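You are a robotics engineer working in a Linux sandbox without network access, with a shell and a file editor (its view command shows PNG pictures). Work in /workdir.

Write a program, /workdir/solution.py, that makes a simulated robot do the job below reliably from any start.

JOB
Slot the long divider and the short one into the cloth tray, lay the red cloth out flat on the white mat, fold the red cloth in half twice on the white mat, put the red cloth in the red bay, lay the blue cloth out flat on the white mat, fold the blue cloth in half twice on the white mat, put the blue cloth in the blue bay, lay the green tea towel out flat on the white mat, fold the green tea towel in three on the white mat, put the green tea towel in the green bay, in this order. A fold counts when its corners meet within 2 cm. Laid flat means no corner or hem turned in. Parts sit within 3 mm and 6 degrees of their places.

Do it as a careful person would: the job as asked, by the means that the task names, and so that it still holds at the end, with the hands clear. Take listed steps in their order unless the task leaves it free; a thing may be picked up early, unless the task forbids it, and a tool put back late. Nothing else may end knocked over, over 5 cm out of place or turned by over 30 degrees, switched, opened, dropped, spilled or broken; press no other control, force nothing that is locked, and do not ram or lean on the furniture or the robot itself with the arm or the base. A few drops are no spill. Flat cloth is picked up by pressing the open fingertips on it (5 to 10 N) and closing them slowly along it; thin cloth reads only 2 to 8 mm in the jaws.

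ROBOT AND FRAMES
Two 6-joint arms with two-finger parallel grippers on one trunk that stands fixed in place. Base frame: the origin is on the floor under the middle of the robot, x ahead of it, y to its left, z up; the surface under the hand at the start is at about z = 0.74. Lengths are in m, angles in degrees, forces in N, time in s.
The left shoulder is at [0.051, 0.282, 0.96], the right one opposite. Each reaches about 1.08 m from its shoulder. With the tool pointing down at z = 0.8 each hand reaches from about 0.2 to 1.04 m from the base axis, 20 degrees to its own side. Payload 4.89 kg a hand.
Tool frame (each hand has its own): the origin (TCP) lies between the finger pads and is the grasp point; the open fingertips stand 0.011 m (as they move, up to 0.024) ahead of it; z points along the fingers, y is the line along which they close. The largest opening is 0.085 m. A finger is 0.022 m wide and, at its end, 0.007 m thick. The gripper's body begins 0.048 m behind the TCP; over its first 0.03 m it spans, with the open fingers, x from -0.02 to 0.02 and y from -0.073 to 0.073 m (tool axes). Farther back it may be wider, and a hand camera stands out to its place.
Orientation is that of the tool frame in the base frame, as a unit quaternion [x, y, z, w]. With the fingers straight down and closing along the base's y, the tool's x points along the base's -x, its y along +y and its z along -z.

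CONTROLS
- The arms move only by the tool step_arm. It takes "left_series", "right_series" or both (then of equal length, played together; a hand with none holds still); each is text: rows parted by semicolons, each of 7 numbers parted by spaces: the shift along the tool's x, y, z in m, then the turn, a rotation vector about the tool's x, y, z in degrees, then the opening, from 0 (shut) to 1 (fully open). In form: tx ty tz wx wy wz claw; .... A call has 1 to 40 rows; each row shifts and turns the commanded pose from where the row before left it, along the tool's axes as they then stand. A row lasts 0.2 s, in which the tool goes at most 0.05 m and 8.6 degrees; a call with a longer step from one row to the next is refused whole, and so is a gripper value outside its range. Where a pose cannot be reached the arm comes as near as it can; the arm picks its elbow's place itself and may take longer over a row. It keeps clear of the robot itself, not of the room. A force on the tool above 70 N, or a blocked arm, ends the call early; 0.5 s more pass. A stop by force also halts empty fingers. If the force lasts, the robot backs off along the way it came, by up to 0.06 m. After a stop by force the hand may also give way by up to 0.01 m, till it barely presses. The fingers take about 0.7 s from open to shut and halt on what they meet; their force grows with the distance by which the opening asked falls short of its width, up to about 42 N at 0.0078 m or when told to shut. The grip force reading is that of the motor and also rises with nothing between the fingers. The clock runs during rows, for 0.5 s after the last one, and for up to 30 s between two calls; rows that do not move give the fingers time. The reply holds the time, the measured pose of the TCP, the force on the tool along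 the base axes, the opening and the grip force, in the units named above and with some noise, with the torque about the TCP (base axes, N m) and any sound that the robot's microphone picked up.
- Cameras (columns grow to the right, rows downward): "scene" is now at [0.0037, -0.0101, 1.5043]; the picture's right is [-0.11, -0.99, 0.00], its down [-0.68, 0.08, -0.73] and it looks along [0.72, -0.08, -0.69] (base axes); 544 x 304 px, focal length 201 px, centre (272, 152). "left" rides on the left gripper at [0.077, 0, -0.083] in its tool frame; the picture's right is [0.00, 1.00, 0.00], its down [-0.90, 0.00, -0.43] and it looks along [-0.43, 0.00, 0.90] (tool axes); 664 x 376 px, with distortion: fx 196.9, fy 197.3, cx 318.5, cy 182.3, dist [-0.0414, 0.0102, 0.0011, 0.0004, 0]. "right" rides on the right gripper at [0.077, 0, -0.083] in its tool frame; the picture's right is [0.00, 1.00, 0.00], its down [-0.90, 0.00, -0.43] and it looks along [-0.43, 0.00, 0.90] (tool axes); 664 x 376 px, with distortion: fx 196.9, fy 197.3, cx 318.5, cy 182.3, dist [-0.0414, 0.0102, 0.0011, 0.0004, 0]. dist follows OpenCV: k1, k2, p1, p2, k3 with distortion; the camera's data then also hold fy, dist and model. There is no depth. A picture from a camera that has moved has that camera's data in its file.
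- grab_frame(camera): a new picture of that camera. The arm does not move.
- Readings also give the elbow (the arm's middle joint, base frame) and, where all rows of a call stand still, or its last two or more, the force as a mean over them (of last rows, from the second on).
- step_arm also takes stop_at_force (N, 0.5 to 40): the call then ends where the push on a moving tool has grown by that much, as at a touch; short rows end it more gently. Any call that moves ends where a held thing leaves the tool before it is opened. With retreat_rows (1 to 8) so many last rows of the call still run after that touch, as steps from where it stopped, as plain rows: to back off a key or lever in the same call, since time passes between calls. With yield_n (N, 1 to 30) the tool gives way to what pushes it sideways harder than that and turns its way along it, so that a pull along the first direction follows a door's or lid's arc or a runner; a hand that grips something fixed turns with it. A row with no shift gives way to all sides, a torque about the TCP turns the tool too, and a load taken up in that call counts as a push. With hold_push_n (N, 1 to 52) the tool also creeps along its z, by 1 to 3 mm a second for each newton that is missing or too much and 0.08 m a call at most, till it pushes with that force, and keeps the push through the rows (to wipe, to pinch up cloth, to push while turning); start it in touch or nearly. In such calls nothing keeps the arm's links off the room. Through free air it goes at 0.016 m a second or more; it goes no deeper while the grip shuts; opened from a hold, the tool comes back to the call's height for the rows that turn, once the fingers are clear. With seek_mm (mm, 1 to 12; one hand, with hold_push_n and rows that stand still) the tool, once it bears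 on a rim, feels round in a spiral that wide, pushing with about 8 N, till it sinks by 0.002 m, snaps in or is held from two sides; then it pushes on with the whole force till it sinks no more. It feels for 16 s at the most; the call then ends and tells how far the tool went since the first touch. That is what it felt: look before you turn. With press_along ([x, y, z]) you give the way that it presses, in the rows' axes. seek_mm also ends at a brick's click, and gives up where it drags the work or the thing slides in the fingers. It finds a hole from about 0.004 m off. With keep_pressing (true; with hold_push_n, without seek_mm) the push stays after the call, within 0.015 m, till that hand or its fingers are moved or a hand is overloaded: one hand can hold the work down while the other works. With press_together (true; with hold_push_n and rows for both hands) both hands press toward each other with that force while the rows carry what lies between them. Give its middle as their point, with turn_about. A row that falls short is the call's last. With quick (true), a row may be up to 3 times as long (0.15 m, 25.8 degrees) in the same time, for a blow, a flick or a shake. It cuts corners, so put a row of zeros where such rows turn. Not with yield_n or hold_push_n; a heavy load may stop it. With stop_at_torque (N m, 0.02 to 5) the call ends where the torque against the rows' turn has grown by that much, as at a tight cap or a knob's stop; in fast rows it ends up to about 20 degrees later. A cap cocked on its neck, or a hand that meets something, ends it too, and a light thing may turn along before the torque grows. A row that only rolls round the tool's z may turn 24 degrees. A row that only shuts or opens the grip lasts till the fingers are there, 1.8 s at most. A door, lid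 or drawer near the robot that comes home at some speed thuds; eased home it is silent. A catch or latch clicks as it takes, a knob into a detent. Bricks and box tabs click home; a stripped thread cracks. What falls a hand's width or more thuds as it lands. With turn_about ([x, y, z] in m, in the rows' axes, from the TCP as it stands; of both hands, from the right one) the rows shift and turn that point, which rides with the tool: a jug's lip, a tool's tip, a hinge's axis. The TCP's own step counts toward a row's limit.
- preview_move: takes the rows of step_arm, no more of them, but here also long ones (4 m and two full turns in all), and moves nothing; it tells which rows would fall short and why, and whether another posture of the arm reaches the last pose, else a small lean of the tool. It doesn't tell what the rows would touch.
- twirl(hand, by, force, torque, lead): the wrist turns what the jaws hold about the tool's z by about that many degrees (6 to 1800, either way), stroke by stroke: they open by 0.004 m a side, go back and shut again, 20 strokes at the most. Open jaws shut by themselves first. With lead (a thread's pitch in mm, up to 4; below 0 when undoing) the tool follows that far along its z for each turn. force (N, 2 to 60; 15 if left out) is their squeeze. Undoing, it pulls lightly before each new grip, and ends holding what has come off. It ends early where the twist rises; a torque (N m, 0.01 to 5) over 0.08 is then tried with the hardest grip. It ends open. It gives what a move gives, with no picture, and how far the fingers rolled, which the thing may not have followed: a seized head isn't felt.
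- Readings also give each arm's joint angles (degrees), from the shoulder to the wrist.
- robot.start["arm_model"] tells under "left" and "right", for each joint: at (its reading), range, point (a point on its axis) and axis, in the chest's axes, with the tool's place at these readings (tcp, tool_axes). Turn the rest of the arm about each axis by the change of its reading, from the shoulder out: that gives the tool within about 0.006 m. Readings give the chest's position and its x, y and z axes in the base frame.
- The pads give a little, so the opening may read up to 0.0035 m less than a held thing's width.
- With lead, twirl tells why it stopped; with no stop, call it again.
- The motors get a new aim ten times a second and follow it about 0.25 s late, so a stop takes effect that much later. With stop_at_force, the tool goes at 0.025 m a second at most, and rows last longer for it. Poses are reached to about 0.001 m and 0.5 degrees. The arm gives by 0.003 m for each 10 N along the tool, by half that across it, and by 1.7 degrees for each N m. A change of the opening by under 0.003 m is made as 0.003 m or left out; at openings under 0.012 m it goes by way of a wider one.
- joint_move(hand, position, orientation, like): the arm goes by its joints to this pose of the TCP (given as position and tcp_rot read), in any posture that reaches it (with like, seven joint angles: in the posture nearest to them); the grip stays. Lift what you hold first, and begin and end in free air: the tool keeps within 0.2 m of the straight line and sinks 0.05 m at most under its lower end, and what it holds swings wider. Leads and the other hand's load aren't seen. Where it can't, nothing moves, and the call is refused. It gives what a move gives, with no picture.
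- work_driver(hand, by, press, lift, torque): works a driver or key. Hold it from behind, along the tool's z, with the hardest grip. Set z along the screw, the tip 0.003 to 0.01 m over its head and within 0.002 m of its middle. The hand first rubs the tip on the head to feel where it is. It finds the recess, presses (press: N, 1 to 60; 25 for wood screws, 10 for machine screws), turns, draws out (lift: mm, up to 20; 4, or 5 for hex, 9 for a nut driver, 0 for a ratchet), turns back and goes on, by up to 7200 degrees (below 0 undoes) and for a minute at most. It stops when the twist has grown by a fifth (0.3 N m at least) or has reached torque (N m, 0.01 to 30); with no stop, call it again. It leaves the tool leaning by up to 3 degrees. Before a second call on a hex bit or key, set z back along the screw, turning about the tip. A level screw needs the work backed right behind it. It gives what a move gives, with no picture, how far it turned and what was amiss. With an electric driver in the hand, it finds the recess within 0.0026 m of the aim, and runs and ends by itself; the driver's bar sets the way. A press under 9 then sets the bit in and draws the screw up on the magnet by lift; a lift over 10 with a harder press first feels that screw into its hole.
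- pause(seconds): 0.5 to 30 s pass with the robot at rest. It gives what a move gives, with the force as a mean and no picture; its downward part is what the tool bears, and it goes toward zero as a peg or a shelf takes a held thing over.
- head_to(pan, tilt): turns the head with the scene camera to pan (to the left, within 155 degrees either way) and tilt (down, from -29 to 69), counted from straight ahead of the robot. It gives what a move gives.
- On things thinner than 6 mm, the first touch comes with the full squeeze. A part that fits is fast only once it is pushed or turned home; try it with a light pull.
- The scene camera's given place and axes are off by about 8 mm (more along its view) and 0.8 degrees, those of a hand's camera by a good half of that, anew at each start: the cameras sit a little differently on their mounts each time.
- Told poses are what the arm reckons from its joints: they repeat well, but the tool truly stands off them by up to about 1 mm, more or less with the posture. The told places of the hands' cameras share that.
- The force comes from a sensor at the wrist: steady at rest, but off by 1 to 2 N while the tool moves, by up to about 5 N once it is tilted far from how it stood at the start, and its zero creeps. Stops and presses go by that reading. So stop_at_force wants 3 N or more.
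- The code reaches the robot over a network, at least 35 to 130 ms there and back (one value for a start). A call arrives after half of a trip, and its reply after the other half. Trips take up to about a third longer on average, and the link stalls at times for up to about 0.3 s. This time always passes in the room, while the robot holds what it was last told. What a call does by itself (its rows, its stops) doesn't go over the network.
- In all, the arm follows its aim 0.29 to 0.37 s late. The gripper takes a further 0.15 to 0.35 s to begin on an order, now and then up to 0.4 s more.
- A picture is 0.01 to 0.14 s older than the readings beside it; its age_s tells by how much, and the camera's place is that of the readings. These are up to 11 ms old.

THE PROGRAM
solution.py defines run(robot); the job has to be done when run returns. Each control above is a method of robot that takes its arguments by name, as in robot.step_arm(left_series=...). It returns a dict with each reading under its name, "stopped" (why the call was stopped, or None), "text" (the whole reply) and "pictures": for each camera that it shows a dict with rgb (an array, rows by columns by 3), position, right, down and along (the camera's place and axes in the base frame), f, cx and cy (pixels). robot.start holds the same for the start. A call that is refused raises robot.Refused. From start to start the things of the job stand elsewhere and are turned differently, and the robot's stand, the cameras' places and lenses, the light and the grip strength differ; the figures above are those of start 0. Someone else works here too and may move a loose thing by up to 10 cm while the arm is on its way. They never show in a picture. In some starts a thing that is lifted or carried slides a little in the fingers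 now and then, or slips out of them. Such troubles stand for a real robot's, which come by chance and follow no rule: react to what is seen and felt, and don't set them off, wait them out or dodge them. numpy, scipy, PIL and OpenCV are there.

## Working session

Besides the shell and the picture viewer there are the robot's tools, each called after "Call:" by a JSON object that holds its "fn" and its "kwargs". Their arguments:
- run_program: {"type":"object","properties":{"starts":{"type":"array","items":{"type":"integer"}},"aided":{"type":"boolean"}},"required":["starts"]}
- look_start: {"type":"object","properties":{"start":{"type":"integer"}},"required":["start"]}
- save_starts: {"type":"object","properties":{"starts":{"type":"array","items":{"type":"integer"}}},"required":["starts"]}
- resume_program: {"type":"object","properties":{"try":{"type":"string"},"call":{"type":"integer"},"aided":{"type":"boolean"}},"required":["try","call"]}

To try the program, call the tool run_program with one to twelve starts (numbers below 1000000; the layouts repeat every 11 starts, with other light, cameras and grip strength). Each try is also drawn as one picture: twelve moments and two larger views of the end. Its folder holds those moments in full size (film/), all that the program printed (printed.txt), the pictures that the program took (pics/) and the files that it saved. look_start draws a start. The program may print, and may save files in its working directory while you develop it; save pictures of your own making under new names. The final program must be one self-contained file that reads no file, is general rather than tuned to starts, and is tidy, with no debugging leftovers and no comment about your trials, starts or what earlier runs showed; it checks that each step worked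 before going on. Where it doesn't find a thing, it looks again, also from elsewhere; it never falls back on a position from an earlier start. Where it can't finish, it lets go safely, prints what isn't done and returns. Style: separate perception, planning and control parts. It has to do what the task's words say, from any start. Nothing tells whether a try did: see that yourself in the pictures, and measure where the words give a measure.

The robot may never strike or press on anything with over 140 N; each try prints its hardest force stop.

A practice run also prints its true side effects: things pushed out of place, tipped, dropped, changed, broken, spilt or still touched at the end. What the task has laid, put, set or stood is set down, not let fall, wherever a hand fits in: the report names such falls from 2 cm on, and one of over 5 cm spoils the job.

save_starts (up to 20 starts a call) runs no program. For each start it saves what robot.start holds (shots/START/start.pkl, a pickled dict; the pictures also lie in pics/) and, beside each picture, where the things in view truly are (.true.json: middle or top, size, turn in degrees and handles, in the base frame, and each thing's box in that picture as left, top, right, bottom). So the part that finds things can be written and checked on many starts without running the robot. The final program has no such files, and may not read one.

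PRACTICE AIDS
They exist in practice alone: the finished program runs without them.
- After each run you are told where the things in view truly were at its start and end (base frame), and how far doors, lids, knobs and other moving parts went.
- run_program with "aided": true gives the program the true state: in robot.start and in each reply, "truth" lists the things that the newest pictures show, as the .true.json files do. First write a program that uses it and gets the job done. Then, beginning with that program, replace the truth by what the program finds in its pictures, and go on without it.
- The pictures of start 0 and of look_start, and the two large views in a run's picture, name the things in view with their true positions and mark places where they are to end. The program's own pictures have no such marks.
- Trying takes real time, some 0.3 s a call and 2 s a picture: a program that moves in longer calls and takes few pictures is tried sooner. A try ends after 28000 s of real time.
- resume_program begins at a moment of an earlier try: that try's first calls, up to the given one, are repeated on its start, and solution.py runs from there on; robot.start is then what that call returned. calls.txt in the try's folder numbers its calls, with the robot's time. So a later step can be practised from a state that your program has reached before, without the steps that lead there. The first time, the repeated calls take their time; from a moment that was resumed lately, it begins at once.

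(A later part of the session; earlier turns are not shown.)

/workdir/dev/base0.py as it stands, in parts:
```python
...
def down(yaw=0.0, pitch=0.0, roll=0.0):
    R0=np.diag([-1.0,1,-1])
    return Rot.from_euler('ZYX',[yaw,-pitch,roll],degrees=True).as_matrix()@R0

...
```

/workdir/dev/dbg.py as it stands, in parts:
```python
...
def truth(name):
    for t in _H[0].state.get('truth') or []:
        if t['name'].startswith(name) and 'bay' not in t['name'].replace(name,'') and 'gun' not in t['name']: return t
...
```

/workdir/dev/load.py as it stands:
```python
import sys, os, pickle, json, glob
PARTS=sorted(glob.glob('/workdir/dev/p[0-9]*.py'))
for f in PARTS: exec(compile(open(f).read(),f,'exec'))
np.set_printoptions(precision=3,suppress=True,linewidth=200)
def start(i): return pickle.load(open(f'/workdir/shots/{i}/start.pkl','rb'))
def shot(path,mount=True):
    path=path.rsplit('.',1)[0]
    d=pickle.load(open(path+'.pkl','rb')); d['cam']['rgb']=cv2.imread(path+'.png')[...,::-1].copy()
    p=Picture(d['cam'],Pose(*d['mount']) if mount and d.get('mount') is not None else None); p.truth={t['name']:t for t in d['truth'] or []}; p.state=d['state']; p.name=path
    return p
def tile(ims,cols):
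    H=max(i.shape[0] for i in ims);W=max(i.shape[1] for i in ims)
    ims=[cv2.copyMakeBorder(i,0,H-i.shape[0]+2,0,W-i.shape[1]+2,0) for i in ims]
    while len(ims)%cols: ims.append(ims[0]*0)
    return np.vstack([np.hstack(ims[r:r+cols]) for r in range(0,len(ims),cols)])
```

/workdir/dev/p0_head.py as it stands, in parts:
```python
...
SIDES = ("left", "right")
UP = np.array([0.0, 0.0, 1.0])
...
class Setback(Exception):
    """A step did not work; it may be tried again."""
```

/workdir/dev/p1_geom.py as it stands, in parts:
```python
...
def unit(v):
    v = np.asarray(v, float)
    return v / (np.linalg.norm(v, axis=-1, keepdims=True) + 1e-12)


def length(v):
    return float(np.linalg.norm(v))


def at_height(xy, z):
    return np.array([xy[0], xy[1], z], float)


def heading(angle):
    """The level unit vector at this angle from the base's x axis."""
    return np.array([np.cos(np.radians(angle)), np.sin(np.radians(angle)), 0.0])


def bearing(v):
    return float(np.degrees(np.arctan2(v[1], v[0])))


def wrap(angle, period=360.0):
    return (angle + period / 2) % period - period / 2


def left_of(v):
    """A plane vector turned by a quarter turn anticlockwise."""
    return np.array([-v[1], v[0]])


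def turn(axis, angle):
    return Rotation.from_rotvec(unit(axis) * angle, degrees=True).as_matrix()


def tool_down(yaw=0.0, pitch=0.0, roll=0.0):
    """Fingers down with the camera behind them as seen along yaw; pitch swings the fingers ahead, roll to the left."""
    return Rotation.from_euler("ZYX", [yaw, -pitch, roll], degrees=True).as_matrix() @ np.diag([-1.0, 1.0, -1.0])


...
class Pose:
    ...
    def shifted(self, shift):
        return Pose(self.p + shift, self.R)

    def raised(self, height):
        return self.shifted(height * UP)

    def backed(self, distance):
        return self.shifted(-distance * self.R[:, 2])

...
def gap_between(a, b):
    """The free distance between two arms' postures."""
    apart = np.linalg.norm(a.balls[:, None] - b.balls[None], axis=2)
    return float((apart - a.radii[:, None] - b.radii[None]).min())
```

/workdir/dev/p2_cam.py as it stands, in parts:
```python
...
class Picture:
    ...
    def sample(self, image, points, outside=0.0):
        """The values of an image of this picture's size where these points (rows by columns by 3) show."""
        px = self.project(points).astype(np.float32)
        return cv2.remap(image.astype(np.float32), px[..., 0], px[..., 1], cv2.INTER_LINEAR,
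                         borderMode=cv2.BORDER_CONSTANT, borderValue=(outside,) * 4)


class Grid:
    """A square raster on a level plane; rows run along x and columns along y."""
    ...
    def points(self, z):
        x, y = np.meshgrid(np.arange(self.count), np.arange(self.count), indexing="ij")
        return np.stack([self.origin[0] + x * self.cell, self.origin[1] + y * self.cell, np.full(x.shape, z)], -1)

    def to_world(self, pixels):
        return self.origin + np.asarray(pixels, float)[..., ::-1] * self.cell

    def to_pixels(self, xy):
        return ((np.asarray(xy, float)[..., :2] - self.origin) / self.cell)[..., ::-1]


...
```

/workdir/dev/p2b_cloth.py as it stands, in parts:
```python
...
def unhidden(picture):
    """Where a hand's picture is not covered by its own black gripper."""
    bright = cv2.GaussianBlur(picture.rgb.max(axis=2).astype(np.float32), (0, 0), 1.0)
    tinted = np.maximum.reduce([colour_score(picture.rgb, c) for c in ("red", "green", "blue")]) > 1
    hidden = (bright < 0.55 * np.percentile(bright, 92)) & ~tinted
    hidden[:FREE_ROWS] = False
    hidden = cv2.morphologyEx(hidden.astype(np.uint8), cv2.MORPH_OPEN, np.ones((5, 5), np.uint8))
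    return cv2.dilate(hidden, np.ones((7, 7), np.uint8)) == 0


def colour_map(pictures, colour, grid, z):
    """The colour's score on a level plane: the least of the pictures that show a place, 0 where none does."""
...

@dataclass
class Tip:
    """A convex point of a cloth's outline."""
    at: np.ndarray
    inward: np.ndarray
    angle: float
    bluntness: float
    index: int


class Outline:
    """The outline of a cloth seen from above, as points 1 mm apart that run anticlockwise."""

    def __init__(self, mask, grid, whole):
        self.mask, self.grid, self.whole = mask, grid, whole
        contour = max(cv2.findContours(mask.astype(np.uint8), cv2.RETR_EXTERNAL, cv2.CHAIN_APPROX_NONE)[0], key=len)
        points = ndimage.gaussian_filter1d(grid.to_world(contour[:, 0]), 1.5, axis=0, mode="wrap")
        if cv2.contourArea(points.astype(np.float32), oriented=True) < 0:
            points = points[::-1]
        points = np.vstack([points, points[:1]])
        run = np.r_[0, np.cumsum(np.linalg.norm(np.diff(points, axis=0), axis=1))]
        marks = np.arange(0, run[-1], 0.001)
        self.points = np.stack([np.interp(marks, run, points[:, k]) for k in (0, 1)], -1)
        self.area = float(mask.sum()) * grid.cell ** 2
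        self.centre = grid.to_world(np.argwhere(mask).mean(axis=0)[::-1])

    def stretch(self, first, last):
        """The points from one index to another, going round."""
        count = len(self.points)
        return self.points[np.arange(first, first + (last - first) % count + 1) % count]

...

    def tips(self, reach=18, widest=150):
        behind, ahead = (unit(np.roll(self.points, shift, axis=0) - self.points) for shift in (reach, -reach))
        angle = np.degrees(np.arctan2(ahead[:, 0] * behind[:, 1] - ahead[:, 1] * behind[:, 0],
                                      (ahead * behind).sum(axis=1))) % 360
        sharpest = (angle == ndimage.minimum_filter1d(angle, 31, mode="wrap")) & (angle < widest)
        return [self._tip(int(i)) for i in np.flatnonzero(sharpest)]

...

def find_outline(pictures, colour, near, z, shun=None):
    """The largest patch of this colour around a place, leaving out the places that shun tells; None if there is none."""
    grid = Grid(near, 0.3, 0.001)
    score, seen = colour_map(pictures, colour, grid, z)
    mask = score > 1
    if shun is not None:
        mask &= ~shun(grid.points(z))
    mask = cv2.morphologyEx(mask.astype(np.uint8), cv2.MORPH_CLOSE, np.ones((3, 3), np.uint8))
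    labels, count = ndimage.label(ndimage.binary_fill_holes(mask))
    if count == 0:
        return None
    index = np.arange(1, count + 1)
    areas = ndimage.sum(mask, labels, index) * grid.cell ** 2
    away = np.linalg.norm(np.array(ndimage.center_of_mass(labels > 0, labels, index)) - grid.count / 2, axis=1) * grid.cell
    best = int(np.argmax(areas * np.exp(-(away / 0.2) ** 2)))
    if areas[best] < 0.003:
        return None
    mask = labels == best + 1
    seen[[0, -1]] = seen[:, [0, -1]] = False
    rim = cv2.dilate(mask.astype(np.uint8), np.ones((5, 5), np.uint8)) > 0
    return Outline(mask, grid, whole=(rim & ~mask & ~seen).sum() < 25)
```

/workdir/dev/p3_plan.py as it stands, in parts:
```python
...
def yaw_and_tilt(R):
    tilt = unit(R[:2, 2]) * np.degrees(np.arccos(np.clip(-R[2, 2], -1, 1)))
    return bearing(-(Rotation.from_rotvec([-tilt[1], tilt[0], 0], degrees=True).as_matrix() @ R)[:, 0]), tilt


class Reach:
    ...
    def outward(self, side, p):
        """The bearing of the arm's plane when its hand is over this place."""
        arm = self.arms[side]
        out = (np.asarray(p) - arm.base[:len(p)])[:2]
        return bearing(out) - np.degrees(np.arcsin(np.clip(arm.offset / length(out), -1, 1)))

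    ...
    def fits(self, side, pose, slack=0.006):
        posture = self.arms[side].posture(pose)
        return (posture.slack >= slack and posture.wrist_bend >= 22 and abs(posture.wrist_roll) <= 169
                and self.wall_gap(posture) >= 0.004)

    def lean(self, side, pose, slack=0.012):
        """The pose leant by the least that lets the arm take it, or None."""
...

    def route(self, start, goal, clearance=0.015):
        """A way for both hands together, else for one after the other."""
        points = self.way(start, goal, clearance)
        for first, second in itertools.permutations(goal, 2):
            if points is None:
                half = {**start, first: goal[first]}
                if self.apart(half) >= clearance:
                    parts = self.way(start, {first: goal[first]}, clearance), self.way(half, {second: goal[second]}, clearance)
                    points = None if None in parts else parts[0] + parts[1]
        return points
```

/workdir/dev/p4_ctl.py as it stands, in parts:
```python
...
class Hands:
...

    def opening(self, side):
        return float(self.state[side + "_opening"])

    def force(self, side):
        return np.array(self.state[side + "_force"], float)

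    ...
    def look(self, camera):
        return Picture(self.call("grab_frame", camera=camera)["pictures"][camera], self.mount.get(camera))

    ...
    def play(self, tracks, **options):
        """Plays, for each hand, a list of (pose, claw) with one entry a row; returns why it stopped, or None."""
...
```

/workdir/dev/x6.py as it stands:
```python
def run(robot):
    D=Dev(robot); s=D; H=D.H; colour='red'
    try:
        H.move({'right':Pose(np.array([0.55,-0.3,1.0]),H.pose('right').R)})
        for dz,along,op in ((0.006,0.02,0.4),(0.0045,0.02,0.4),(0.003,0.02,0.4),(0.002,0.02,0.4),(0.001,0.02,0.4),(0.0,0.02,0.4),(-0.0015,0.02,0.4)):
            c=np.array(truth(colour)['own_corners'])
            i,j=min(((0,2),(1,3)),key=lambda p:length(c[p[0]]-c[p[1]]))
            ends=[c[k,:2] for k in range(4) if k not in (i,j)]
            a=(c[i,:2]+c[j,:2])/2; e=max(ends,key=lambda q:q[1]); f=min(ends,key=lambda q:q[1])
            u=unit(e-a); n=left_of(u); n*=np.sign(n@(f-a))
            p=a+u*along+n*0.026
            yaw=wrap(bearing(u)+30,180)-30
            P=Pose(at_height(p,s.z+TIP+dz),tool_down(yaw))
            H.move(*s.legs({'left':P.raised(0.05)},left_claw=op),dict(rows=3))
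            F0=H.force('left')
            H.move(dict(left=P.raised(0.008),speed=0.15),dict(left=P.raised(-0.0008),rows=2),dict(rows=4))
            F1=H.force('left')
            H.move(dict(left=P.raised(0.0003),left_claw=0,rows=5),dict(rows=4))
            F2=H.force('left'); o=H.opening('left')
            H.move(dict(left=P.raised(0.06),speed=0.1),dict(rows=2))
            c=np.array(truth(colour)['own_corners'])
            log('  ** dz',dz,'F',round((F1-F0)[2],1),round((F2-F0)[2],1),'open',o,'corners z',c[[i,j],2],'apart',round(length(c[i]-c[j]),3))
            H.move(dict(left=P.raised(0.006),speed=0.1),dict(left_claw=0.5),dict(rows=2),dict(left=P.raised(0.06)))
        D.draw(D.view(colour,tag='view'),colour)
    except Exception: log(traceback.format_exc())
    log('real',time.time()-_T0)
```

View /workdir/v/a.png

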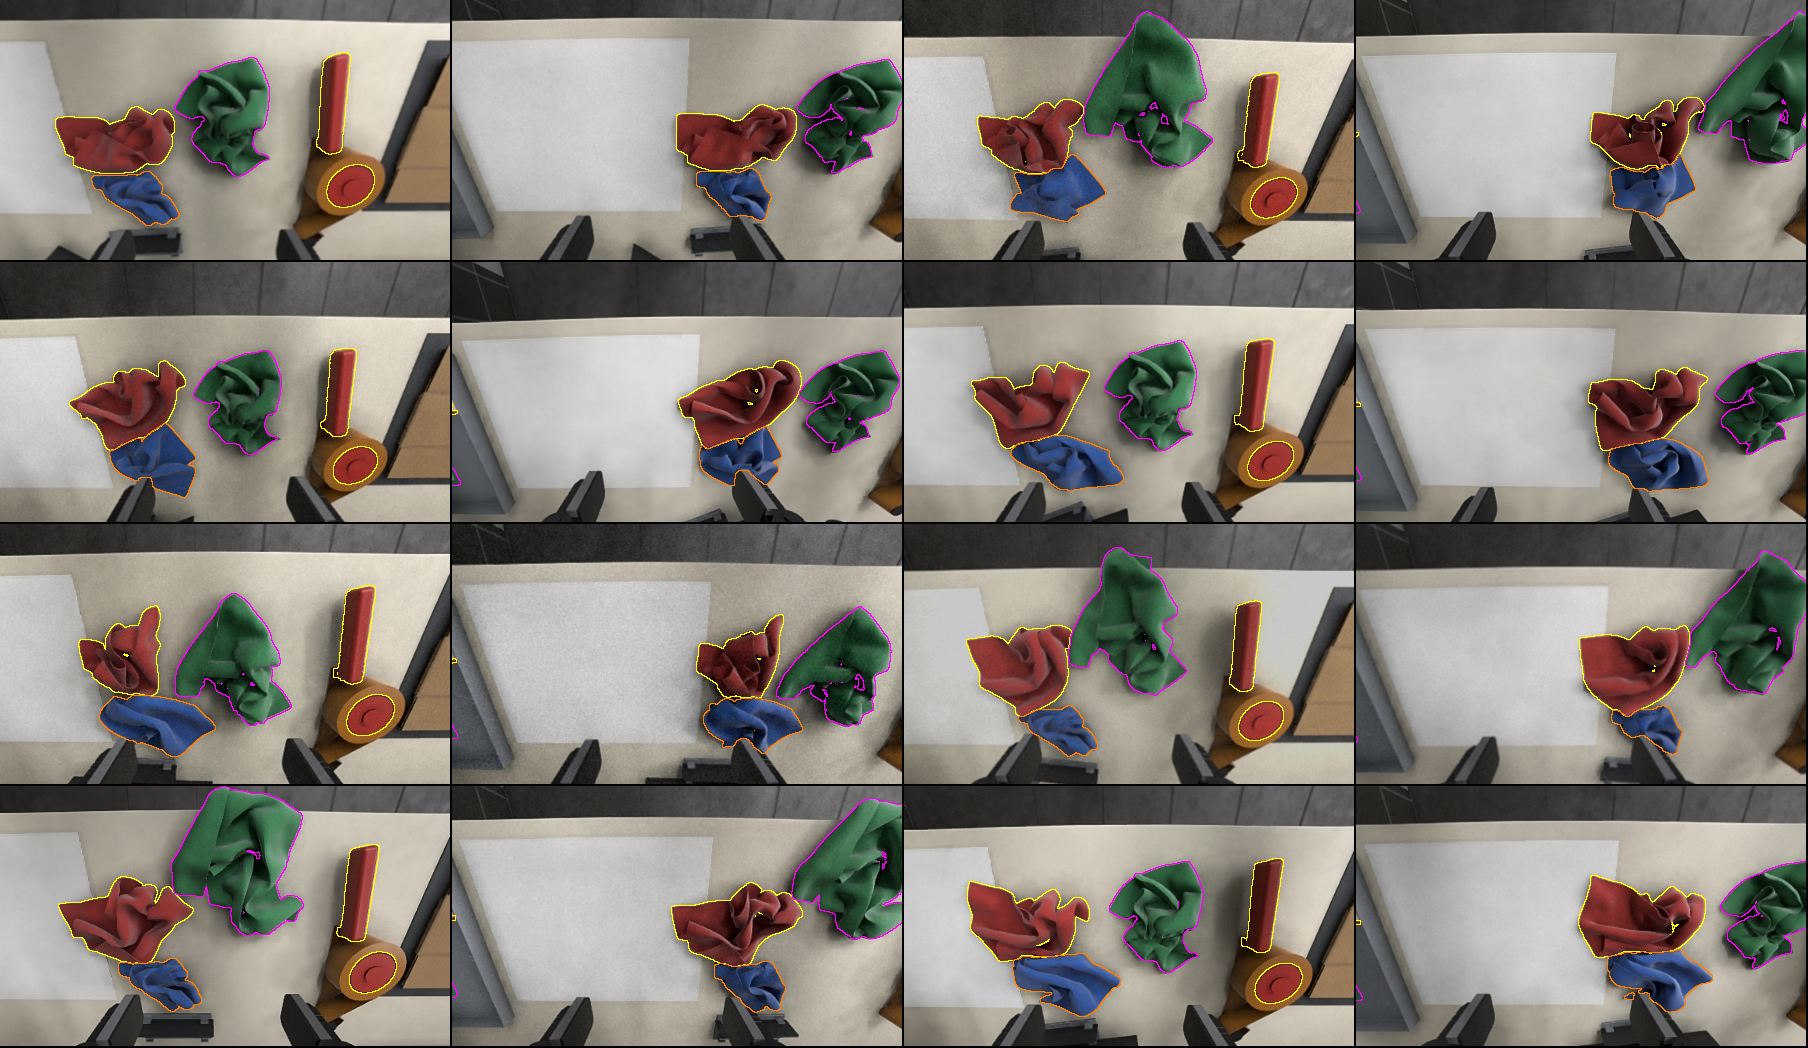

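```bash
cd /workdir; python3 - <<'E'
s=open('dev/p2b_cloth.py').read()
a=s.index('@dataclass\nclass Tip'); b=s.index('class Outline')
s=s[:a]+'''@dataclass
class Edge:
    """A straight stretch of an outline, by its first and last index."""
    first: int
    last: int
    middle: np.ndarray
    along: np.ndarray


@dataclass
class Corner:
    """Where two edges of an outline meet; arms holds the points along which it runs on smoothly, behind and ahead."""
    at: np.ndarray
    inward: np.ndarray
    angle: float
    bluntness: float
    arms: tuple

    @property
    def likeness(self):
        """From 0 to 1, how much it looks like one of the cloth's own corners lying open."""
        shorter = min(length(arm[-1] - self.at) for arm in self.arms)
        return float(np.exp(-((self.angle - 90) / 24) ** 2) * np.interp(self.bluntness, [0.004, 0.016], [1, 0.2])
                     * np.interp(shorter, [0.025, 0.08], [0.5, 1]))


'''+s[b:]
a=s.index('    def tips(self'); b=s.index('def find_outline')
s=s[:a]+'''    def edges(self):
        knots = cv2.approxPolyDP((self.points * 1000).astype(np.float32), 4.0, True)[:, 0] / 1000
        knots = sorted(int(np.argmin(np.linalg.norm(self.points - k, axis=1))) for k in knots)
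        found = []
        for first, last in zip(knots, np.roll(knots, -1)):
            part = self.stretch(first, last)
            if len(part) >= 24:
                part = part[len(part) // 8:-len(part) // 8]
                along = np.linalg.svd(part - part.mean(axis=0), full_matrices=False)[2][0]
                found.append(Edge(first, int(last), part.mean(axis=0), along * np.sign(along @ (part[-1] - part[0]))))
        return found

    def corners(self):
        edges, count = self.edges(), len(self.points)

        def joint(k):
            a, b = edges[k % len(edges)], edges[(k + 1) % len(edges)]
            return wrap(bearing(b.along) - bearing(a.along)), (b.first - a.last) % count

        def smooth(k):
            return abs(joint(k)[0]) < 24 and joint(k)[1] < 24

        found = []
        for k, (a, b) in enumerate(zip(edges, edges[1:] + edges[:1])):
            bend, gap = joint(k)
            if not 45 < bend < 160 or gap > 60:
                continue
            back = next((n for n in range(len(edges)) if not smooth(k - 1 - n)), 0)
            on = next((n for n in range(len(edges)) if not smooth(k + 1 + n)), 0)
            apex = a.middle + a.along * ((b.middle - a.middle) @ left_of(b.along)) / (a.along @ left_of(b.along))
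            miss = np.linalg.norm(self.points - apex, axis=1).min()
            arms = (self.stretch(edges[(k - back) % len(edges)].first, a.last)[::-1],
                    self.stretch(b.first, edges[(k + 1 + on) % len(edges)].last))
            inward = unit(b.along - a.along)
            found.append(Corner(apex + inward * max(0.0, miss - 0.004), inward, 180 - bend, float(miss), arms))
        return found

    def ends(self):
        """The two points that lie farthest apart."""
        hull = cv2.convexHull(self.points.astype(np.float32))[:, 0].astype(float)
        apart = np.linalg.norm(hull[:, None] - hull[None], axis=2)
        return hull[list(np.unravel_index(apart.argmax(), apart.shape))]


'''+s[b:]
s=s.replace("hidden = (bright < 0.55 * np.percentile(bright, 92)) & ~tinted","hidden = (bright < 110) & ~tinted").replace("picture.rgb.max(axis=2).astype(np.float32)","picture.rgb.max(axis=2)")
open('dev/p2b_cloth.py','w').write(s)
E
cat > dev/p3b_cloth.py <<'E'

# --- Spreading -----------------------------------------------------------------------

HEM_INSET, SIDE_INSET = 0.022, 0.015    # a corner is pinched this far from the hem that is lifted and from the other one


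@dataclass
class Cloth:
    name: str
    colour: str
    long: float
    short: float

    @property
    def diagonal(self):
        return float(np.hypot(self.long, self.short))


@dataclass
class Hold:
    """Two places by which to lift a cloth, so that it hangs by drop and can be drawn down towards outward."""
    kind: str
    places: tuple
    outward: np.ndarray
    drop: float
    promise: float


def hem_holds(outline, cloth):
    """Holds by a corner and a place along one of its hems; a whole hem with both its corners promises most."""
    corners, holds = outline.corners(), []
    for corner, way in itertools.product(corners, (0, 1)):
        arm, hand = corner.arms[way], 2 * way - 1
        reach = np.linalg.norm(arm - corner.at, axis=1)
        other = min(corners, key=lambda c: length(c.at - arm[-1]))
        if length(other.at - arm[-1]) > 0.04 or other is corner:
            other = None
        span = length(other.at - corner.at) if other else reach[-1]
        hem, drop = min((cloth.long, cloth.short), (cloth.short, cloth.long), key=lambda size: abs(size[0] - span))
        first = unit(arm[min(30, len(arm) - 1)] - corner.at)
        place = corner.at + SIDE_INSET * first + HEM_INSET * hand * left_of(first)
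        if other and other.likeness > 0.25 and -0.03 < span - hem < 0.015 and way == 1:
            last = unit(arm[-min(30, len(arm))] - other.at)
            places = (place, other.at + SIDE_INSET * last - HEM_INSET * left_of(last))
            sides = [length(c.arms[k][-1] - c.at) for c, k in ((corner, 0), (other, 1))]
            promise = 1.2 + 2 * corner.likeness * other.likeness * np.interp(hem - span, [0.008, 0.03], [1, 0.5])
            holds.append(Hold("hem", places, -left_of(unit(other.at - corner.at)), drop - HEM_INSET, promise + min(sides)))
        far = min(reach[-1] - 0.012, max(0.72 * reach[-1], 0.13), 0.75 * cloth.long)
        if far > 0.075 and reach[-1] < cloth.long + 0.025:
            k = int(np.argmin(abs(reach - far)))
            normal = hand * left_of(unit(arm[min(k + 10, len(arm) - 1)] - arm[max(k - 10, 0)]))
            places = (place, arm[k] + HEM_INSET * normal)
            promise = corner.likeness * np.interp(far, [0.07, 0.10, 0.15], [0.2, 0.7, 1.0])
            holds.append(Hold("part", places, -hand * left_of(unit(places[1] - place)), cloth.long - HEM_INSET, promise))
    return holds


def inside_end(outline, end):
    """A place to pinch just inside a pointed end of the outline."""
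    cells = outline.grid.to_world(np.argwhere(outline.mask)[:, ::-1])
    return end + 0.026 * unit(cells[np.linalg.norm(cells - end, axis=1) < 0.04].mean(axis=0) - end)


def end_holds(outline, cloth):
    """Holds by the two ends, which pull a heap out into a triangle with long hems."""
    places = tuple(inside_end(outline, end) for end in outline.ends())
    normal = left_of(unit(places[1] - places[0]))
    promise = np.interp(length(places[1] - places[0]) / cloth.diagonal, [0.4, 0.6], [0.1, 0.4])
    drop = cloth.long * cloth.short / cloth.diagonal
    return [Hold("ends", places, sign * normal, drop, promise) for sign in (1, -1)]
E
cat > dev/draw.py <<'E'
def draw(pic,o,t=None,holds=(),text='',half=0.22,z=0.742):
    g=Grid(o.centre,half,0.001); im=pic.sample(pic.rgb,g.points(z)); im=(255*(np.clip(im,0,255)/255)**0.75).astype(np.uint8)[...,::-1].copy()
    P=lambda q:tuple(int(v) for v in g.to_pixels(q))
    cv2.polylines(im,[g.to_pixels(o.points).astype(np.int32)],True,(0,255,255),1)
    for c in o.corners():
        cv2.line(im,P(c.at),P(c.at-0.012*c.inward),(255,0,255),1); cv2.putText(im,f'{c.likeness*100:.0f}',P(c.at-0.02*c.inward+[0.005,-0.01]),0,0.5,(120,0,120),1)
    if t:
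        for q in t['own_corners']: cv2.circle(im,P(q),3,(0,255,0),-1)
        text=f"{text} op {t['lies_open']} A{o.area*1e4:.0f}"
    for k,h in enumerate(holds):
        col=(255,200,0) if k==0 else (200,200,200)
        for q in h.places: cv2.circle(im,P(q),9 if k==0 else 4,col,2 if k==0 else 1)
        if len(h.places)==2: cv2.line(im,P(h.places[0]),P(h.places[1]),col,1)
        if k==0: text+=f' {h.kind} {h.promise:.2f}'
    cv2.putText(im,text,(3,im.shape[0]-6),0,0.6,(0,0,0),3); cv2.putText(im,text,(3,im.shape[0]-6),0,0.6,(255,255,255),1)
    return im
E
python3 - <<'E'
exec(open('/workdir/dev/load.py').read()); exec(open('/workdir/dev/draw.py').read())
ims=[]; C=Cloth('red','red',0.245,0.245)
for s in (0,3,5,8,6):
    L=sorted(glob.glob(f'/workdir/runs/007_start{s}/g*left.png')); R=sorted(glob.glob(f'/workdir/runs/007_start{s}/g*right.png'))
    row=[]
    for l,r in zip(L,R):
        p=[shot(l),shot(r)]; t=p[1].truth['red cloth']
        o=find_outline(p,'red',t['centre'],0.745)
        h=sorted(hem_holds(o,C)+end_holds(o,C),key=lambda h:-h.promise)
        row.append(cv2.resize(draw(p[1],o,t,h[:2],str(s),0.19),None,fx=.8,fy=.8,interpolation=cv2.INTER_AREA))
    ims+=(row+[row[0]*0]*6)[:6]
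cv2.imwrite('/workdir/v/a.png',tile(ims,6))
E
```

```text
(no output)
```

View /workdir/v/a.png

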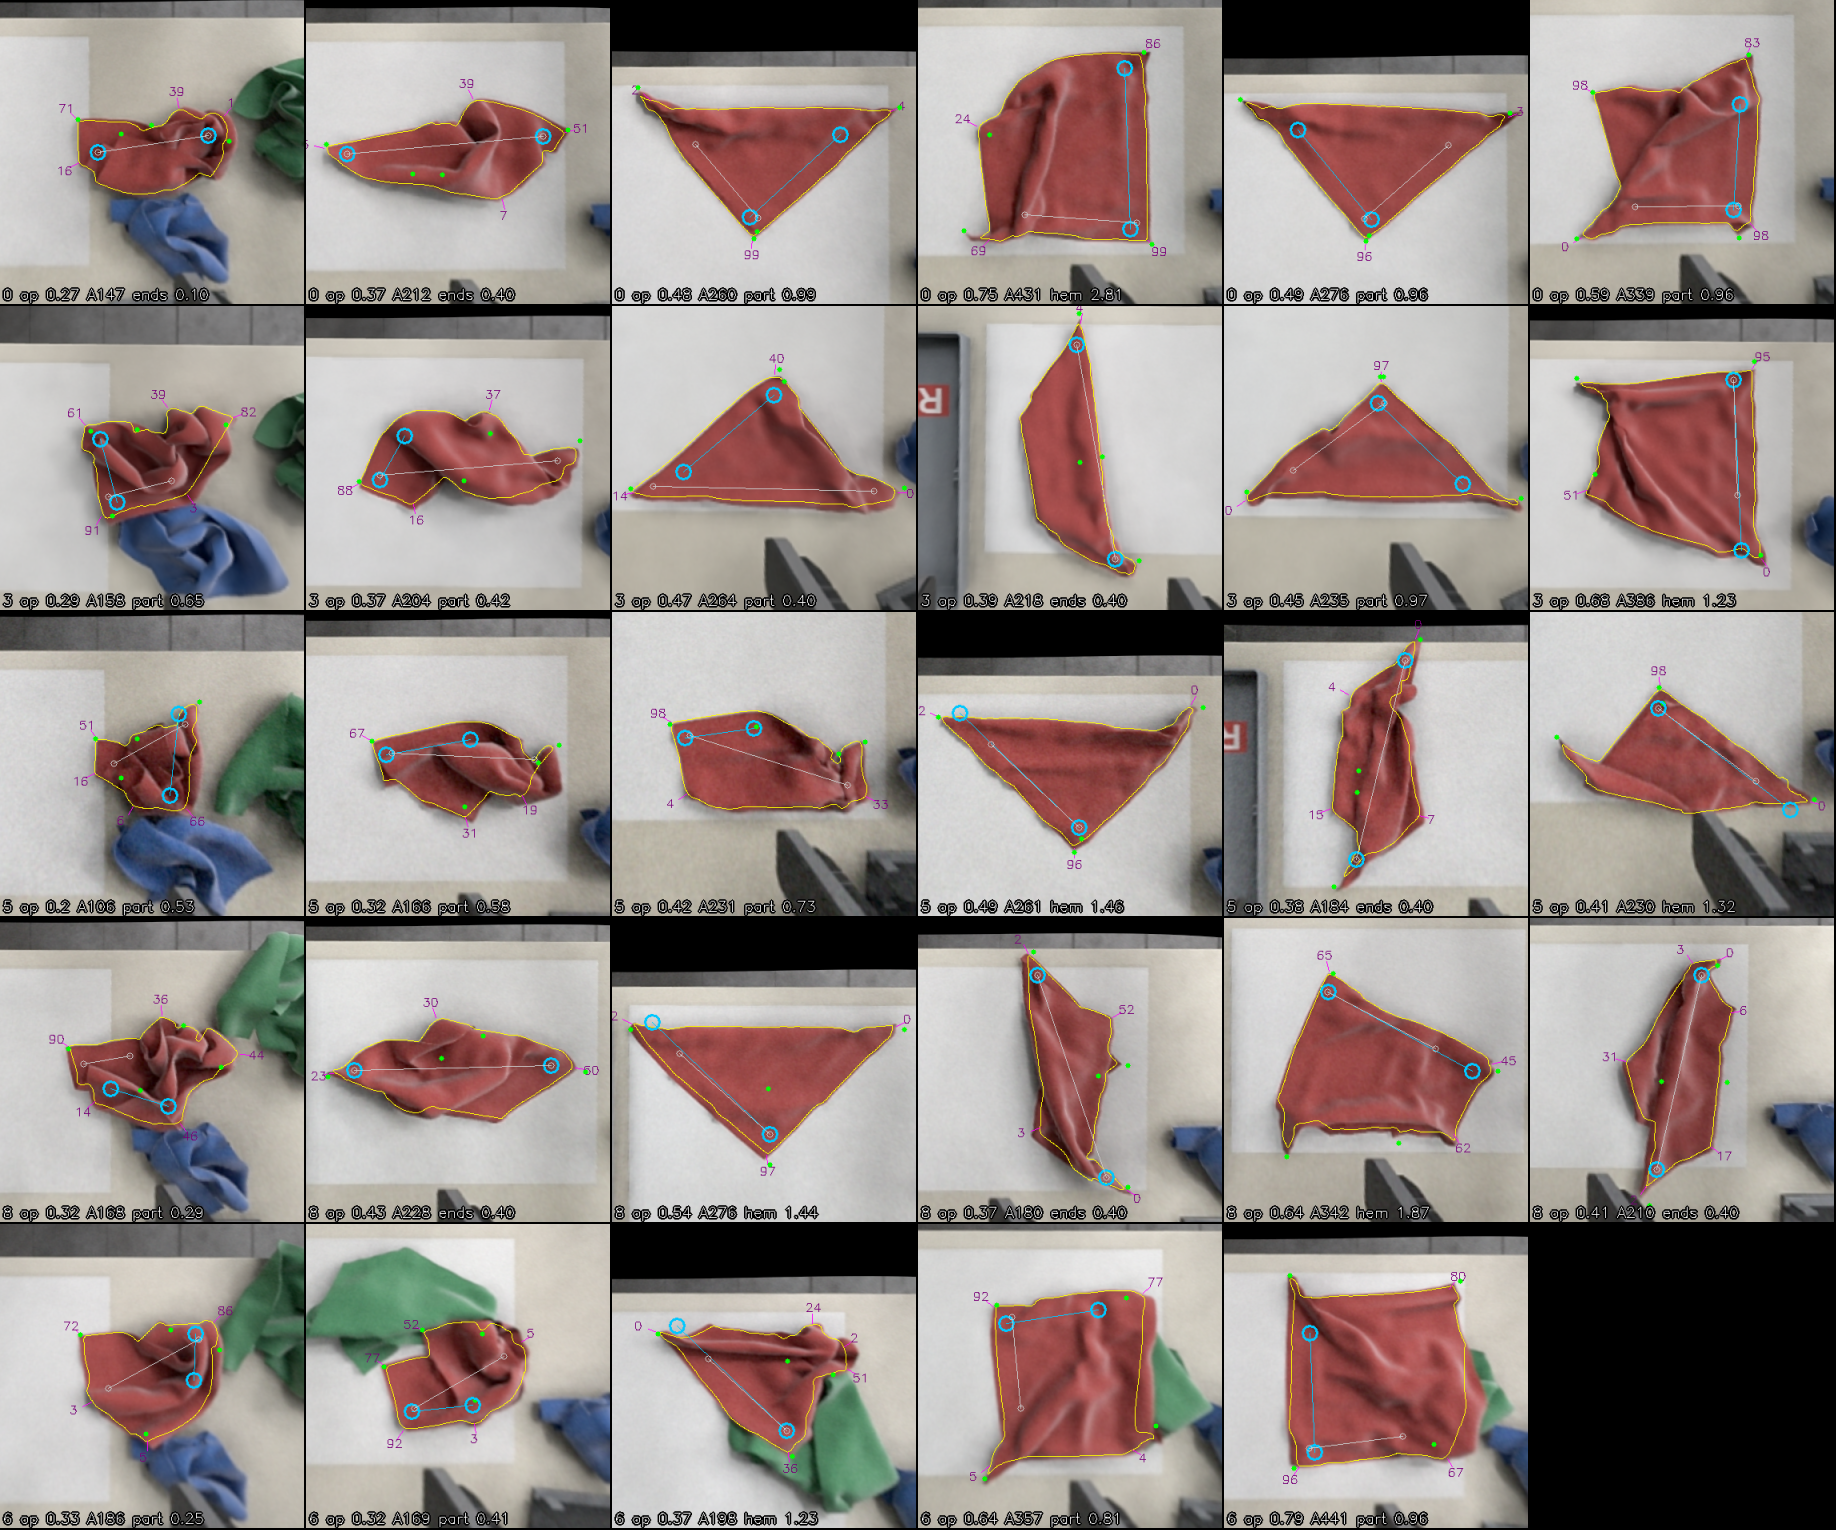

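```bash
cd /workdir; python3 - <<'E'
s=open('dev/p3b_cloth.py').read()
s=s.replace("if other and other.likeness > 0.25 and","if other and min(corner.likeness, other.likeness) > 0.25 and")
s=s.replace('''    drop: float
    promise: float
''','''    drop: float
    promise: float
''')
s+='''

def single_holds(outline, cloth, promise):
    """Holds with one hand by a corner or an end; the cloth then hangs out to its opposite corner."""
    holds = []
    for corner in outline.corners():
        holds.append(Hold("one", (corner.at + 0.026 * corner.inward,), -corner.inward, cloth.diagonal - 0.03,
                          promise * (0.4 + 0.6 * corner.likeness)))
    for end in outline.ends():
        place = inside_end(outline, end)
        holds.append(Hold("one", (place,), unit(end - place), cloth.diagonal - 0.03, 0.5 * promise))
    return holds


def touch_height(R):
    """How high the TCP stands over a surface when the nearly shut fingertips touch it."""
    return 0.0235 * abs(R[2, 2]) + 0.009 * abs(R[2, 0]) + 0.006 * abs(R[2, 1])


class Rig:
    """The hands that hold a cloth, moved as one: by their middle, the fingertips' height and how far they have turned."""

    def __init__(self, reach, spots):
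        self.reach, self.spots = reach, spots
        self.middle = np.mean([pose.p[:2] for pose in spots.values()], axis=0)
        self.span = 2 * length(next(iter(spots.values())).p[:2] - self.middle)

    def poses(self, middle, z, spin):
        """The hands' poses, or None if the arms cannot take them."""
        poses = {}
        for side, spot in self.spots.items():
            xy = middle + (turn(UP, spin)[:2, :2] @ unit(spot.p[:2] - self.middle)) * self.span / 2
            pose = Pose(at_height(xy, z), turn(UP, spin) @ spot.R)
            for _ in range(2):
                pose = pose and self.reach.lean(side, Pose(at_height(xy, z + touch_height(pose.R)), pose.R), 0.008)
            if pose is None:
                return None
            poses[side] = pose
        return poses if len(poses) == 1 or self.reach.apart(poses) > 0.006 else None

    def path(self, steps):
        """The poses for a list of (middle, z, spin), or None if one cannot be taken or a wrist would overturn."""
        path, last = [], None
        for step in steps:
            poses = self.poses(*step)
            if poses is None:
                return None
            rolls = np.array([self.reach.arms[s].posture(p).wrist_roll for s, p in poses.items()])
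            if last is not None and abs(rolls - last).max() > 120:
                return None
            path.append(poses)
            last = rolls
        return path


@dataclass
class Move:
    """A planned lift and lay: the pinch poses, the steps up to where the cloth hangs and the steps down from there."""
    hold: Hold
    spots: dict
    rise: list
    fall: list
    cost: float


class ClothPlanner:
    """Chooses how the hands pinch a hold and along which way they lay the cloth down on the mat."""

    def __init__(self, reach, bench):
        self.reach, self.bench = reach, bench

    def pinch_poses(self, side, place, ridge, z):
        """(cost, pose, posture) for pinching up a ridge along this direction, the best first."""
        found = []
        for skew, flip in itertools.product((0, 12, -12, 24, -24), (0, 180)):
            for pitch in (0, 10, -10, 20, -20, 30, -30, 40, -40):
                R = tool_down(bearing(ridge) + skew + flip, pitch)
                pose = Pose(at_height(place, z + touch_height(R)), R)
                if self.reach.fits(side, pose) and self.reach.fits(side, pose.backed(0.05)):
                    posture = self.reach.arms[side].posture(pose)
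                    found.append(((skew / 25) ** 2 + (pitch / 35) ** 2 + (posture.wrist_roll / 400) ** 2, pose, posture))
        return sorted(found, key=lambda option: option[0])

    def pinch_choices(self, places, ridge):
        """(cost, poses, wrist rolls) for the given hands at their places, the best first."""
        options = [self.pinch_poses(side, place, ridge, self.bench.height_at(place))[:36] for side, place in places.items()]
        choices = []
        for both in itertools.product(*options):
            if len(both) == 1 or gap_between(both[0][2], both[1][2]) > 0.012:
                choices.append((sum(o[0] for o in both), dict(zip(places, (o[1] for o in both))),
                                np.array([o[2].wrist_roll for o in both])))
        return sorted(choices, key=lambda choice: choice[0])

    def lays(self, hold):
        """(cost, bearing of the draw, middle of the laid cloth) for the ways to lay a hold down."""
        bench = self.bench
        width = length(hold.places[-1] - hold.places[0]) + 2 * SIDE_INSET
        if hold.kind == "one":
            draws = {90: 0, -90: 0, 60: 0.3, -60: 0.3, 120: 0.3, -120: 0.3, 0: 0.8}
        elif hold.kind == "hem":
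            draws = {0: 0, 180: 0.5, 90: 0.6, -90: 0.6, 30: 2, -30: 2, 150: 2, -150: 2, 60: 2.2, -60: 2.2}
        else:
            draws = {0: 0, 180: 0.2, 90: 0.3, -90: 0.3, 30: 0.3, -30: 0.3, 150: 0.4, -150: 0.4, 60: 0.4, -60: 0.4}
        for draw, cost in draws.items():
            sideways = abs(np.sin(np.radians(draw)))
            extent = sideways * (hold.drop + HEM_INSET) + np.sqrt(1 - sideways ** 2) * max(width, 0.2)
            room = max(0.0, (bench.mat_size[1] - extent) / 2 - 0.008)
            best = np.clip(-0.02 - bench.mat[1], -room, room)
            for shift, extra in ((best, 0), (np.clip(best + 0.04, -room, room + 0.04), 0.3), (max(best - 0.04, -room), 0.3)):
                yield cost + extra, bench.yaw + draw, bench.mat + shift * heading(bench.yaw + 90)[:2]

    def steps(self, hold, rig, body, draw, centre):
        """The steps of the rig: up over the cloth's body and round, then down while drawing the cloth over the mat."""
        z, hang = self.bench.mat_z, hold.drop - 0.01
        spin, ahead = wrap(draw - bearing(hold.outward)), heading(draw)[:2]
        end = centre + ahead * (hold.drop / 2 - 0.022)
        start = end - ahead * (hang + (0.085 if hold.kind != "one" else 0.0))
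        top = z + hang + 0.03
        over = np.array([np.clip(body[0], self.bench.edge_x + 0.08, self.bench.mat[0]), body[1]])
        over = (over + rig.middle) / 2 if over[0] < rig.middle[0] else over
        hanging = np.array([np.clip(start[0], self.bench.edge_x + 0.07, self.bench.mat[0]), start[1]])
        rise = [(rig.middle + (over - rig.middle) * k ** 2, z + (top - z) * k, 0.0) for k in (0.15, 0.4, 0.7, 1.0)]
        count = max(2, int(abs(spin) / 20) + 1, int(length(hanging - over) / 0.08) + 1)
        rise += [(over + (hanging - over) * k / count, top, spin * k / count) for k in range(1, count + 1)]
        off_edge = start[0] < self.bench.edge_x - 0.02
        knee = start + ahead * (0.11 if hold.kind != "one" else 0.03)
        fall = [(start, top, spin), (start, z + hang + (-0.03 if off_edge else 0.012), spin)]
        fall += [(knee + (end - knee) * k, z + (hang - 0.028) * (1 - k) + 0.009 * k, spin) for k in np.linspace(0, 1, 4)]
        return rise, fall

    def strain(self, points):
        """How hard it will be to put a hand on each of two points."""
        return min(max(length(p - self.reach.arms[s].base[:2]) for s, p in zip(sides, points)) for sides in (SIDES, SIDES[::-1]))

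    def plan(self, hold, body, cloth):
        """The cheapest Move for this hold, or None."""
        best = None
        ridge = hold.places[1] - hold.places[0] if len(hold.places) == 2 else hold.outward
        for sides in itertools.permutations(SIDES, len(hold.places)):
            choices = self.pinch_choices(dict(zip(sides, hold.places)), ridge)
            for lay_cost, draw, centre in sorted(self.lays(hold), key=lambda lay: lay[0]):
                spin = wrap(draw - bearing(hold.outward))
                cost = lay_cost + (spin / 130) ** 2
                if hold.kind == "part":
                    aside = turn(UP, spin)[:2, :2] @ unit(hold.places[0] - hold.places[1]) * 0.07
                    cost += 12 * max(0.0, self.strain([centre + aside + k * heading(draw)[:2] for k in (-0.11, 0.11)]) - 0.92)
                usable = [c for c in choices if abs(c[2] + spin).max() < 165][:2]
                for pinch_cost, spots, _ in usable if abs(spin) < 150 or len(sides) == 1 else ():
                    if best and cost + pinch_cost >= best.cost:
                        break
                    rig = Rig(self.reach, spots)
                    rise, fall = self.steps(hold, rig, body, draw, centre)
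                    path = rig.path(fall[::-1]) and rig.path(rise + fall)
                    rig.span = cloth.diagonal - 0.05 if hold.kind == "ends" else rig.span
                    if path and (hold.kind != "ends" or rig.path(rise[-1:] + fall)):
                        leaning = sum(yaw_and_tilt(pose.R)[1] @ heading(draw)[:2] for pose in path[-1].values())
                        total = cost + pinch_cost + (min(leaning, 0) / 50) ** 2
                        if best is None or total < best.cost:
                            best = Move(hold, spots, rise, fall, total)
                        break
        return best
'''
open('dev/p3b_cloth.py','w').write(s)

s=open('dev/p3_plan.py').read()
a=s.index('    def route(self')
s=s[:a]+'''    def turns(self, start, goal, clearance):
        """A way for both hands together, else for one after the other."""
        points = self.way(start, goal, clearance)
        for first, second in itertools.permutations(goal, 2):
            if points is None:
                half = {**start, first: goal[first]}
                if self.apart(half) >= clearance:
                    parts = self.way(start, {first: goal[first]}, clearance), self.way(half, {second: goal[second]}, clearance)
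                    points = None if None in parts else parts[0] + parts[1]
        return points

    def drawn_back(self, poses, distance):
        """The poses lifted and drawn towards their own shoulders."""
        back = {}
        for side, pose in poses.items():
            home = self.arms[side].base[:2] * [1, 1.3] + [0.25, 0]
            xy = pose.p[:2] + min(distance, length(home - pose.p[:2]) - 0.15) * unit(home - pose.p[:2])
            back[side] = self.lean(side, Pose(at_height(xy, max(pose.p[2], 0.92)), pose.R)) or pose
        return back

    def route(self, start, goal, clearance=0.015):
        """A way from start to goal: straight if that is free, else by way of places nearer the shoulders."""
        points = self.turns(start, goal, clearance)
        for distance in (0.12, 0.25):
            if points is None:
                stops = [start, self.drawn_back(start, distance), self.drawn_back({**start, **goal}, distance), {**start, **goal}]
                parts = [self.turns(a, b, clearance) for a, b in zip(stops, stops[1:])]
                points = None if None in parts else sum(parts, [])
        return points

'''
open('dev/p3_plan.py','w').write(s)

s=open('dev/p4_ctl.py').read()
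s=s.rstrip('\n')+'''

    def nudge(self, steps, **options):
        """Plays, for each hand, rows of (shift in the base frame, claw), counted from the commanded pose."""
        tracks = {}
        for side, rows in steps.items():
            shifts = np.cumsum([shift for shift, _ in rows], axis=0)
            tracks[side] = [(self.pose(side).shifted(shift), claw) for shift, (_, claw) in zip(shifts, rows)]
        return self.play(tracks, **options)

'''
s=s.replace('''    def opening(self, side):''','''    def poses(self):
        return {side: self.pose(side) for side in SIDES}

    def opening(self, side):''')
open('dev/p4_ctl.py','w').write(s)
E
cat > dev/p2c_bench.py <<'E'

# --- Bench ---------------------------------------------------------------------------

@dataclass
class Bench:
    """Where the fixed things of the job lie."""
    mat: np.ndarray
    yaw: float
    mat_size: np.ndarray
    mat_z: float
    edge_x: float

    def local(self, xy):
        """Places as ahead of and to the left of the mat's middle."""
        return (np.asarray(xy, float)[..., :2] - self.mat) @ turn(UP, self.yaw)[:2, :2]

    def on_mat(self, xy, margin=0.0):
        return (abs(self.local(xy)) < self.mat_size / 2 + margin).all(axis=-1)

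    def height_at(self, xy):
        return self.mat_z - (0.0 if self.on_mat(xy, 0.02) else 0.002)

E
cat > dev/p5_cloth.py <<'E'

ARM_STIFFNESS = 3300.0      # N for each m that the tool is pressed down
PINCH_CLAW = 0.4


class Mover:
    """Planned motion of the hands through free air."""

    def __init__(self, hands, reach):
        self.hands, self.reach = hands, reach

    def legs(self, goal, start=None, **extra):
        points = self.reach.route(start or self.hands.poses(), goal)
        if points is None:
            raise Setback("there is no free way for the hands")
        return [dict(point, **extra) for point in points]

    def go(self, goal, **extra):
        stopped = self.hands.move(*self.legs(goal, **extra))
        if stopped:
            raise Setback(f"a move was cut short: {stopped}")

    def rest_pose(self, side):
        return Pose(np.array([0.48, 0.36 if side == "left" else -0.36, 1.02]), tool_down(0))


class ClothHandler:
    """Looks at cloths, pinches them up and lays them out."""

    def __init__(self, hands, mover, bench):
        self.hands, self.mover, self.bench = hands, mover, bench
        self.reach = mover.reach
        self.planner = ClothPlanner(self.reach, bench)
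        self.chance = np.random.default_rng(0)
        self.pictures = []

    def view(self, cloth, at, height=0.29):
        """The cloth's outline as both hands see it from over this place."""
        goal = {}
        for side, aside in zip(SIDES, (0.135, -0.135)):
            for pull in (0.0, 0.06, 0.12, 0.2):
                place = at + [0, aside] + pull * unit(self.reach.arms[side].base[:2] - at)
                goal[side] = self.reach.lean(side, Pose(at_height(place, self.bench.mat_z + height), tool_down(0)))
                if goal[side] and length(yaw_and_tilt(goal[side].R)[1]) < 25:
                    break
        self.mover.go({s: pose or self.mover.rest_pose(s) for s, pose in goal.items()}, left_claw=1, right_claw=1)
        self.pictures = [self.hands.look(side) for side in SIDES]
        return find_outline(self.pictures, cloth.colour, at, self.bench.mat_z + 0.003,
                            lambda points: self.bench.local(points)[..., 1] < -0.215)

    def pinch(self, spots, press, claw=PINCH_CLAW):
        """Presses the fingertips on the cloth with about this force and shuts them; True if each hand holds cloth."""
        hands, still = self.hands, np.zeros(3)
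        above = {s: self.reach.lean(s, pose.backed(0.05).raised(0.04), 0.004) or pose.backed(0.05) for s, pose in spots.items()}
        if len(spots) == 1:
            idle = SIDES["left" in spots]
            self.mover.go({idle: self.mover.rest_pose(idle)})
        hands.move(*self.mover.legs(above, **{s + "_claw": claw for s in spots}), {s: p.backed(0.05) for s, p in spots.items()},
                   dict({s: p.raised(0.015) for s, p in spots.items()}, speed=0.12), dict(rows=4))
        zero = {s: hands.force(s)[2] for s in spots}
        sink = {s: spots[s].p - hands.pose(s).p - 0.0002 * UP for s in spots}
        for _ in range(4):
            hands.nudge({s: [(0.7 * sink[s], claw), (0.3 * sink[s], claw)] + [(still, claw)] * 3 for s in spots})
            push = {s: hands.force(s)[2] - zero[s] for s in spots}
            sink = {s: -0.0013 * UP * (push[s] < 1.0) for s in spots}
            if min(push.values()) >= 1.0:
                break
        rows = {}
        for s, pose in spots.items():
            sway = 0.0006 * unit(pose.R[:, 0] * [1, 1, 0])
            rows[s] = [((push[s] - press) / ARM_STIFFNESS * UP, claw)] * 1 + [(still, claw)]
            rows[s] += [(0.0002 * UP + sway * (-1) ** k, claw * (1 - k / 5)) for k in range(1, 6)]
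            rows[s] += [(sway * (-1) ** k, 0.0) for k in range(3)]
        hands.nudge(rows)
        return self.holding(spots)

    def holding(self, sides):
        return all(self.hands.opening(side) > 0.0006 for side in sides)

    def let_go(self, sides):
        away = {s: self.hands.pose(s).backed(0.06) for s in sides}
        self.hands.move({s + "_claw": 0.5 for s in sides}, dict(rows=1), away)

    def lift_and_lay(self, move, cloth):
        hands, rig = self.hands, Rig(self.reach, move.spots)
        if not self.pinch(move.spots, 4.0 if move.hold.kind == "hem" else 1.5):
            return self.let_go(move.spots)
        hands.move(*[dict(poses, speed=0.18) for poses in rig.path(move.rise)], dict(rows=1))
        self.note("lifted")
        if move.hold.kind == "ends" and rig.span < cloth.diagonal - 0.05:
            rig.span = cloth.diagonal - 0.05
            taut = hands.move(dict(rig.poses(*move.rise[-1]), speed=0.02), stop_at_force=3)
            rig.span = length(hands.pose("left").p - hands.pose("right").p) - (0.004 if taut else 0.0)
        hands.move(*[dict(poses, speed=0.15) for poses in rig.path(move.fall)])
        self.note("laid")
        self.let_go(move.spots)

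    def note(self, tag):
        pass

    def choose(self, outline, cloth, tried):
        """The most promising Move for a cloth that lies like this."""
        off_mat = not self.bench.on_mat(outline.centre)
        holds = hem_holds(outline, cloth) + single_holds(outline, cloth, 0.6 if off_mat else 0.2)
        holds += [] if off_mat else end_holds(outline, cloth)
        others = [colour_map(self.pictures, c, outline.grid, self.bench.mat_z)[0] > 1
                  for c in ("red", "green", "blue") if c != cloth.colour]
        room = ndimage.distance_transform_edt(~np.any(others, axis=0)) * outline.grid.cell
        for hold in holds:
            px = np.clip(outline.grid.to_pixels(np.array(hold.places)).astype(int), 0, outline.grid.count - 1)
            hold.promise *= np.interp(room[px[:, 1], px[:, 0]].min(), [0.03, 0.06], [0.05, 1.0])
            hold.promise *= 0.75 ** tried[-3:].count(hold.kind) * self.chance.uniform(0.9, 1.1)
        best, worth = None, 0.0
        for hold in sorted(holds, key=lambda h: -h.promise):
            if hold.promise <= worth:
                break
            move = self.planner.plan(hold, outline.centre, cloth)
            if move and hold.promise * np.exp(-0.2 * move.cost) > worth:
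                best, worth = move, hold.promise * np.exp(-0.2 * move.cost)
        if best is None:
            raise Setback(f"no hold on the {cloth.name} is within reach")
        return best

E
python3 - <<'E'
exec(open('/workdir/dev/load.py').read())
print({i:start(i)['left_position'] for i in range(11)})
E
```

```text
{0: [0.6675, 0.2465, 1.0654], 1: [0.6712, 0.2277, 0.9949], 2: [0.6816, 0.1825, 0.9824], 3: [0.6405, 0.3532, 1.0058], 4: [0.7074, 0.3465, 0.9877], 5: [0.6525, 0.363, 0.9832], 6: [0.6418, 0.0818, 1.0111], 7: [0.5961, 0.2202, 1.0212], 8: [0.5319, 0.2737, 0.9953], 9: [0.5954, 0.0459, 0.9921], 10: [0.6101, 0.248, 1.0794]}
```

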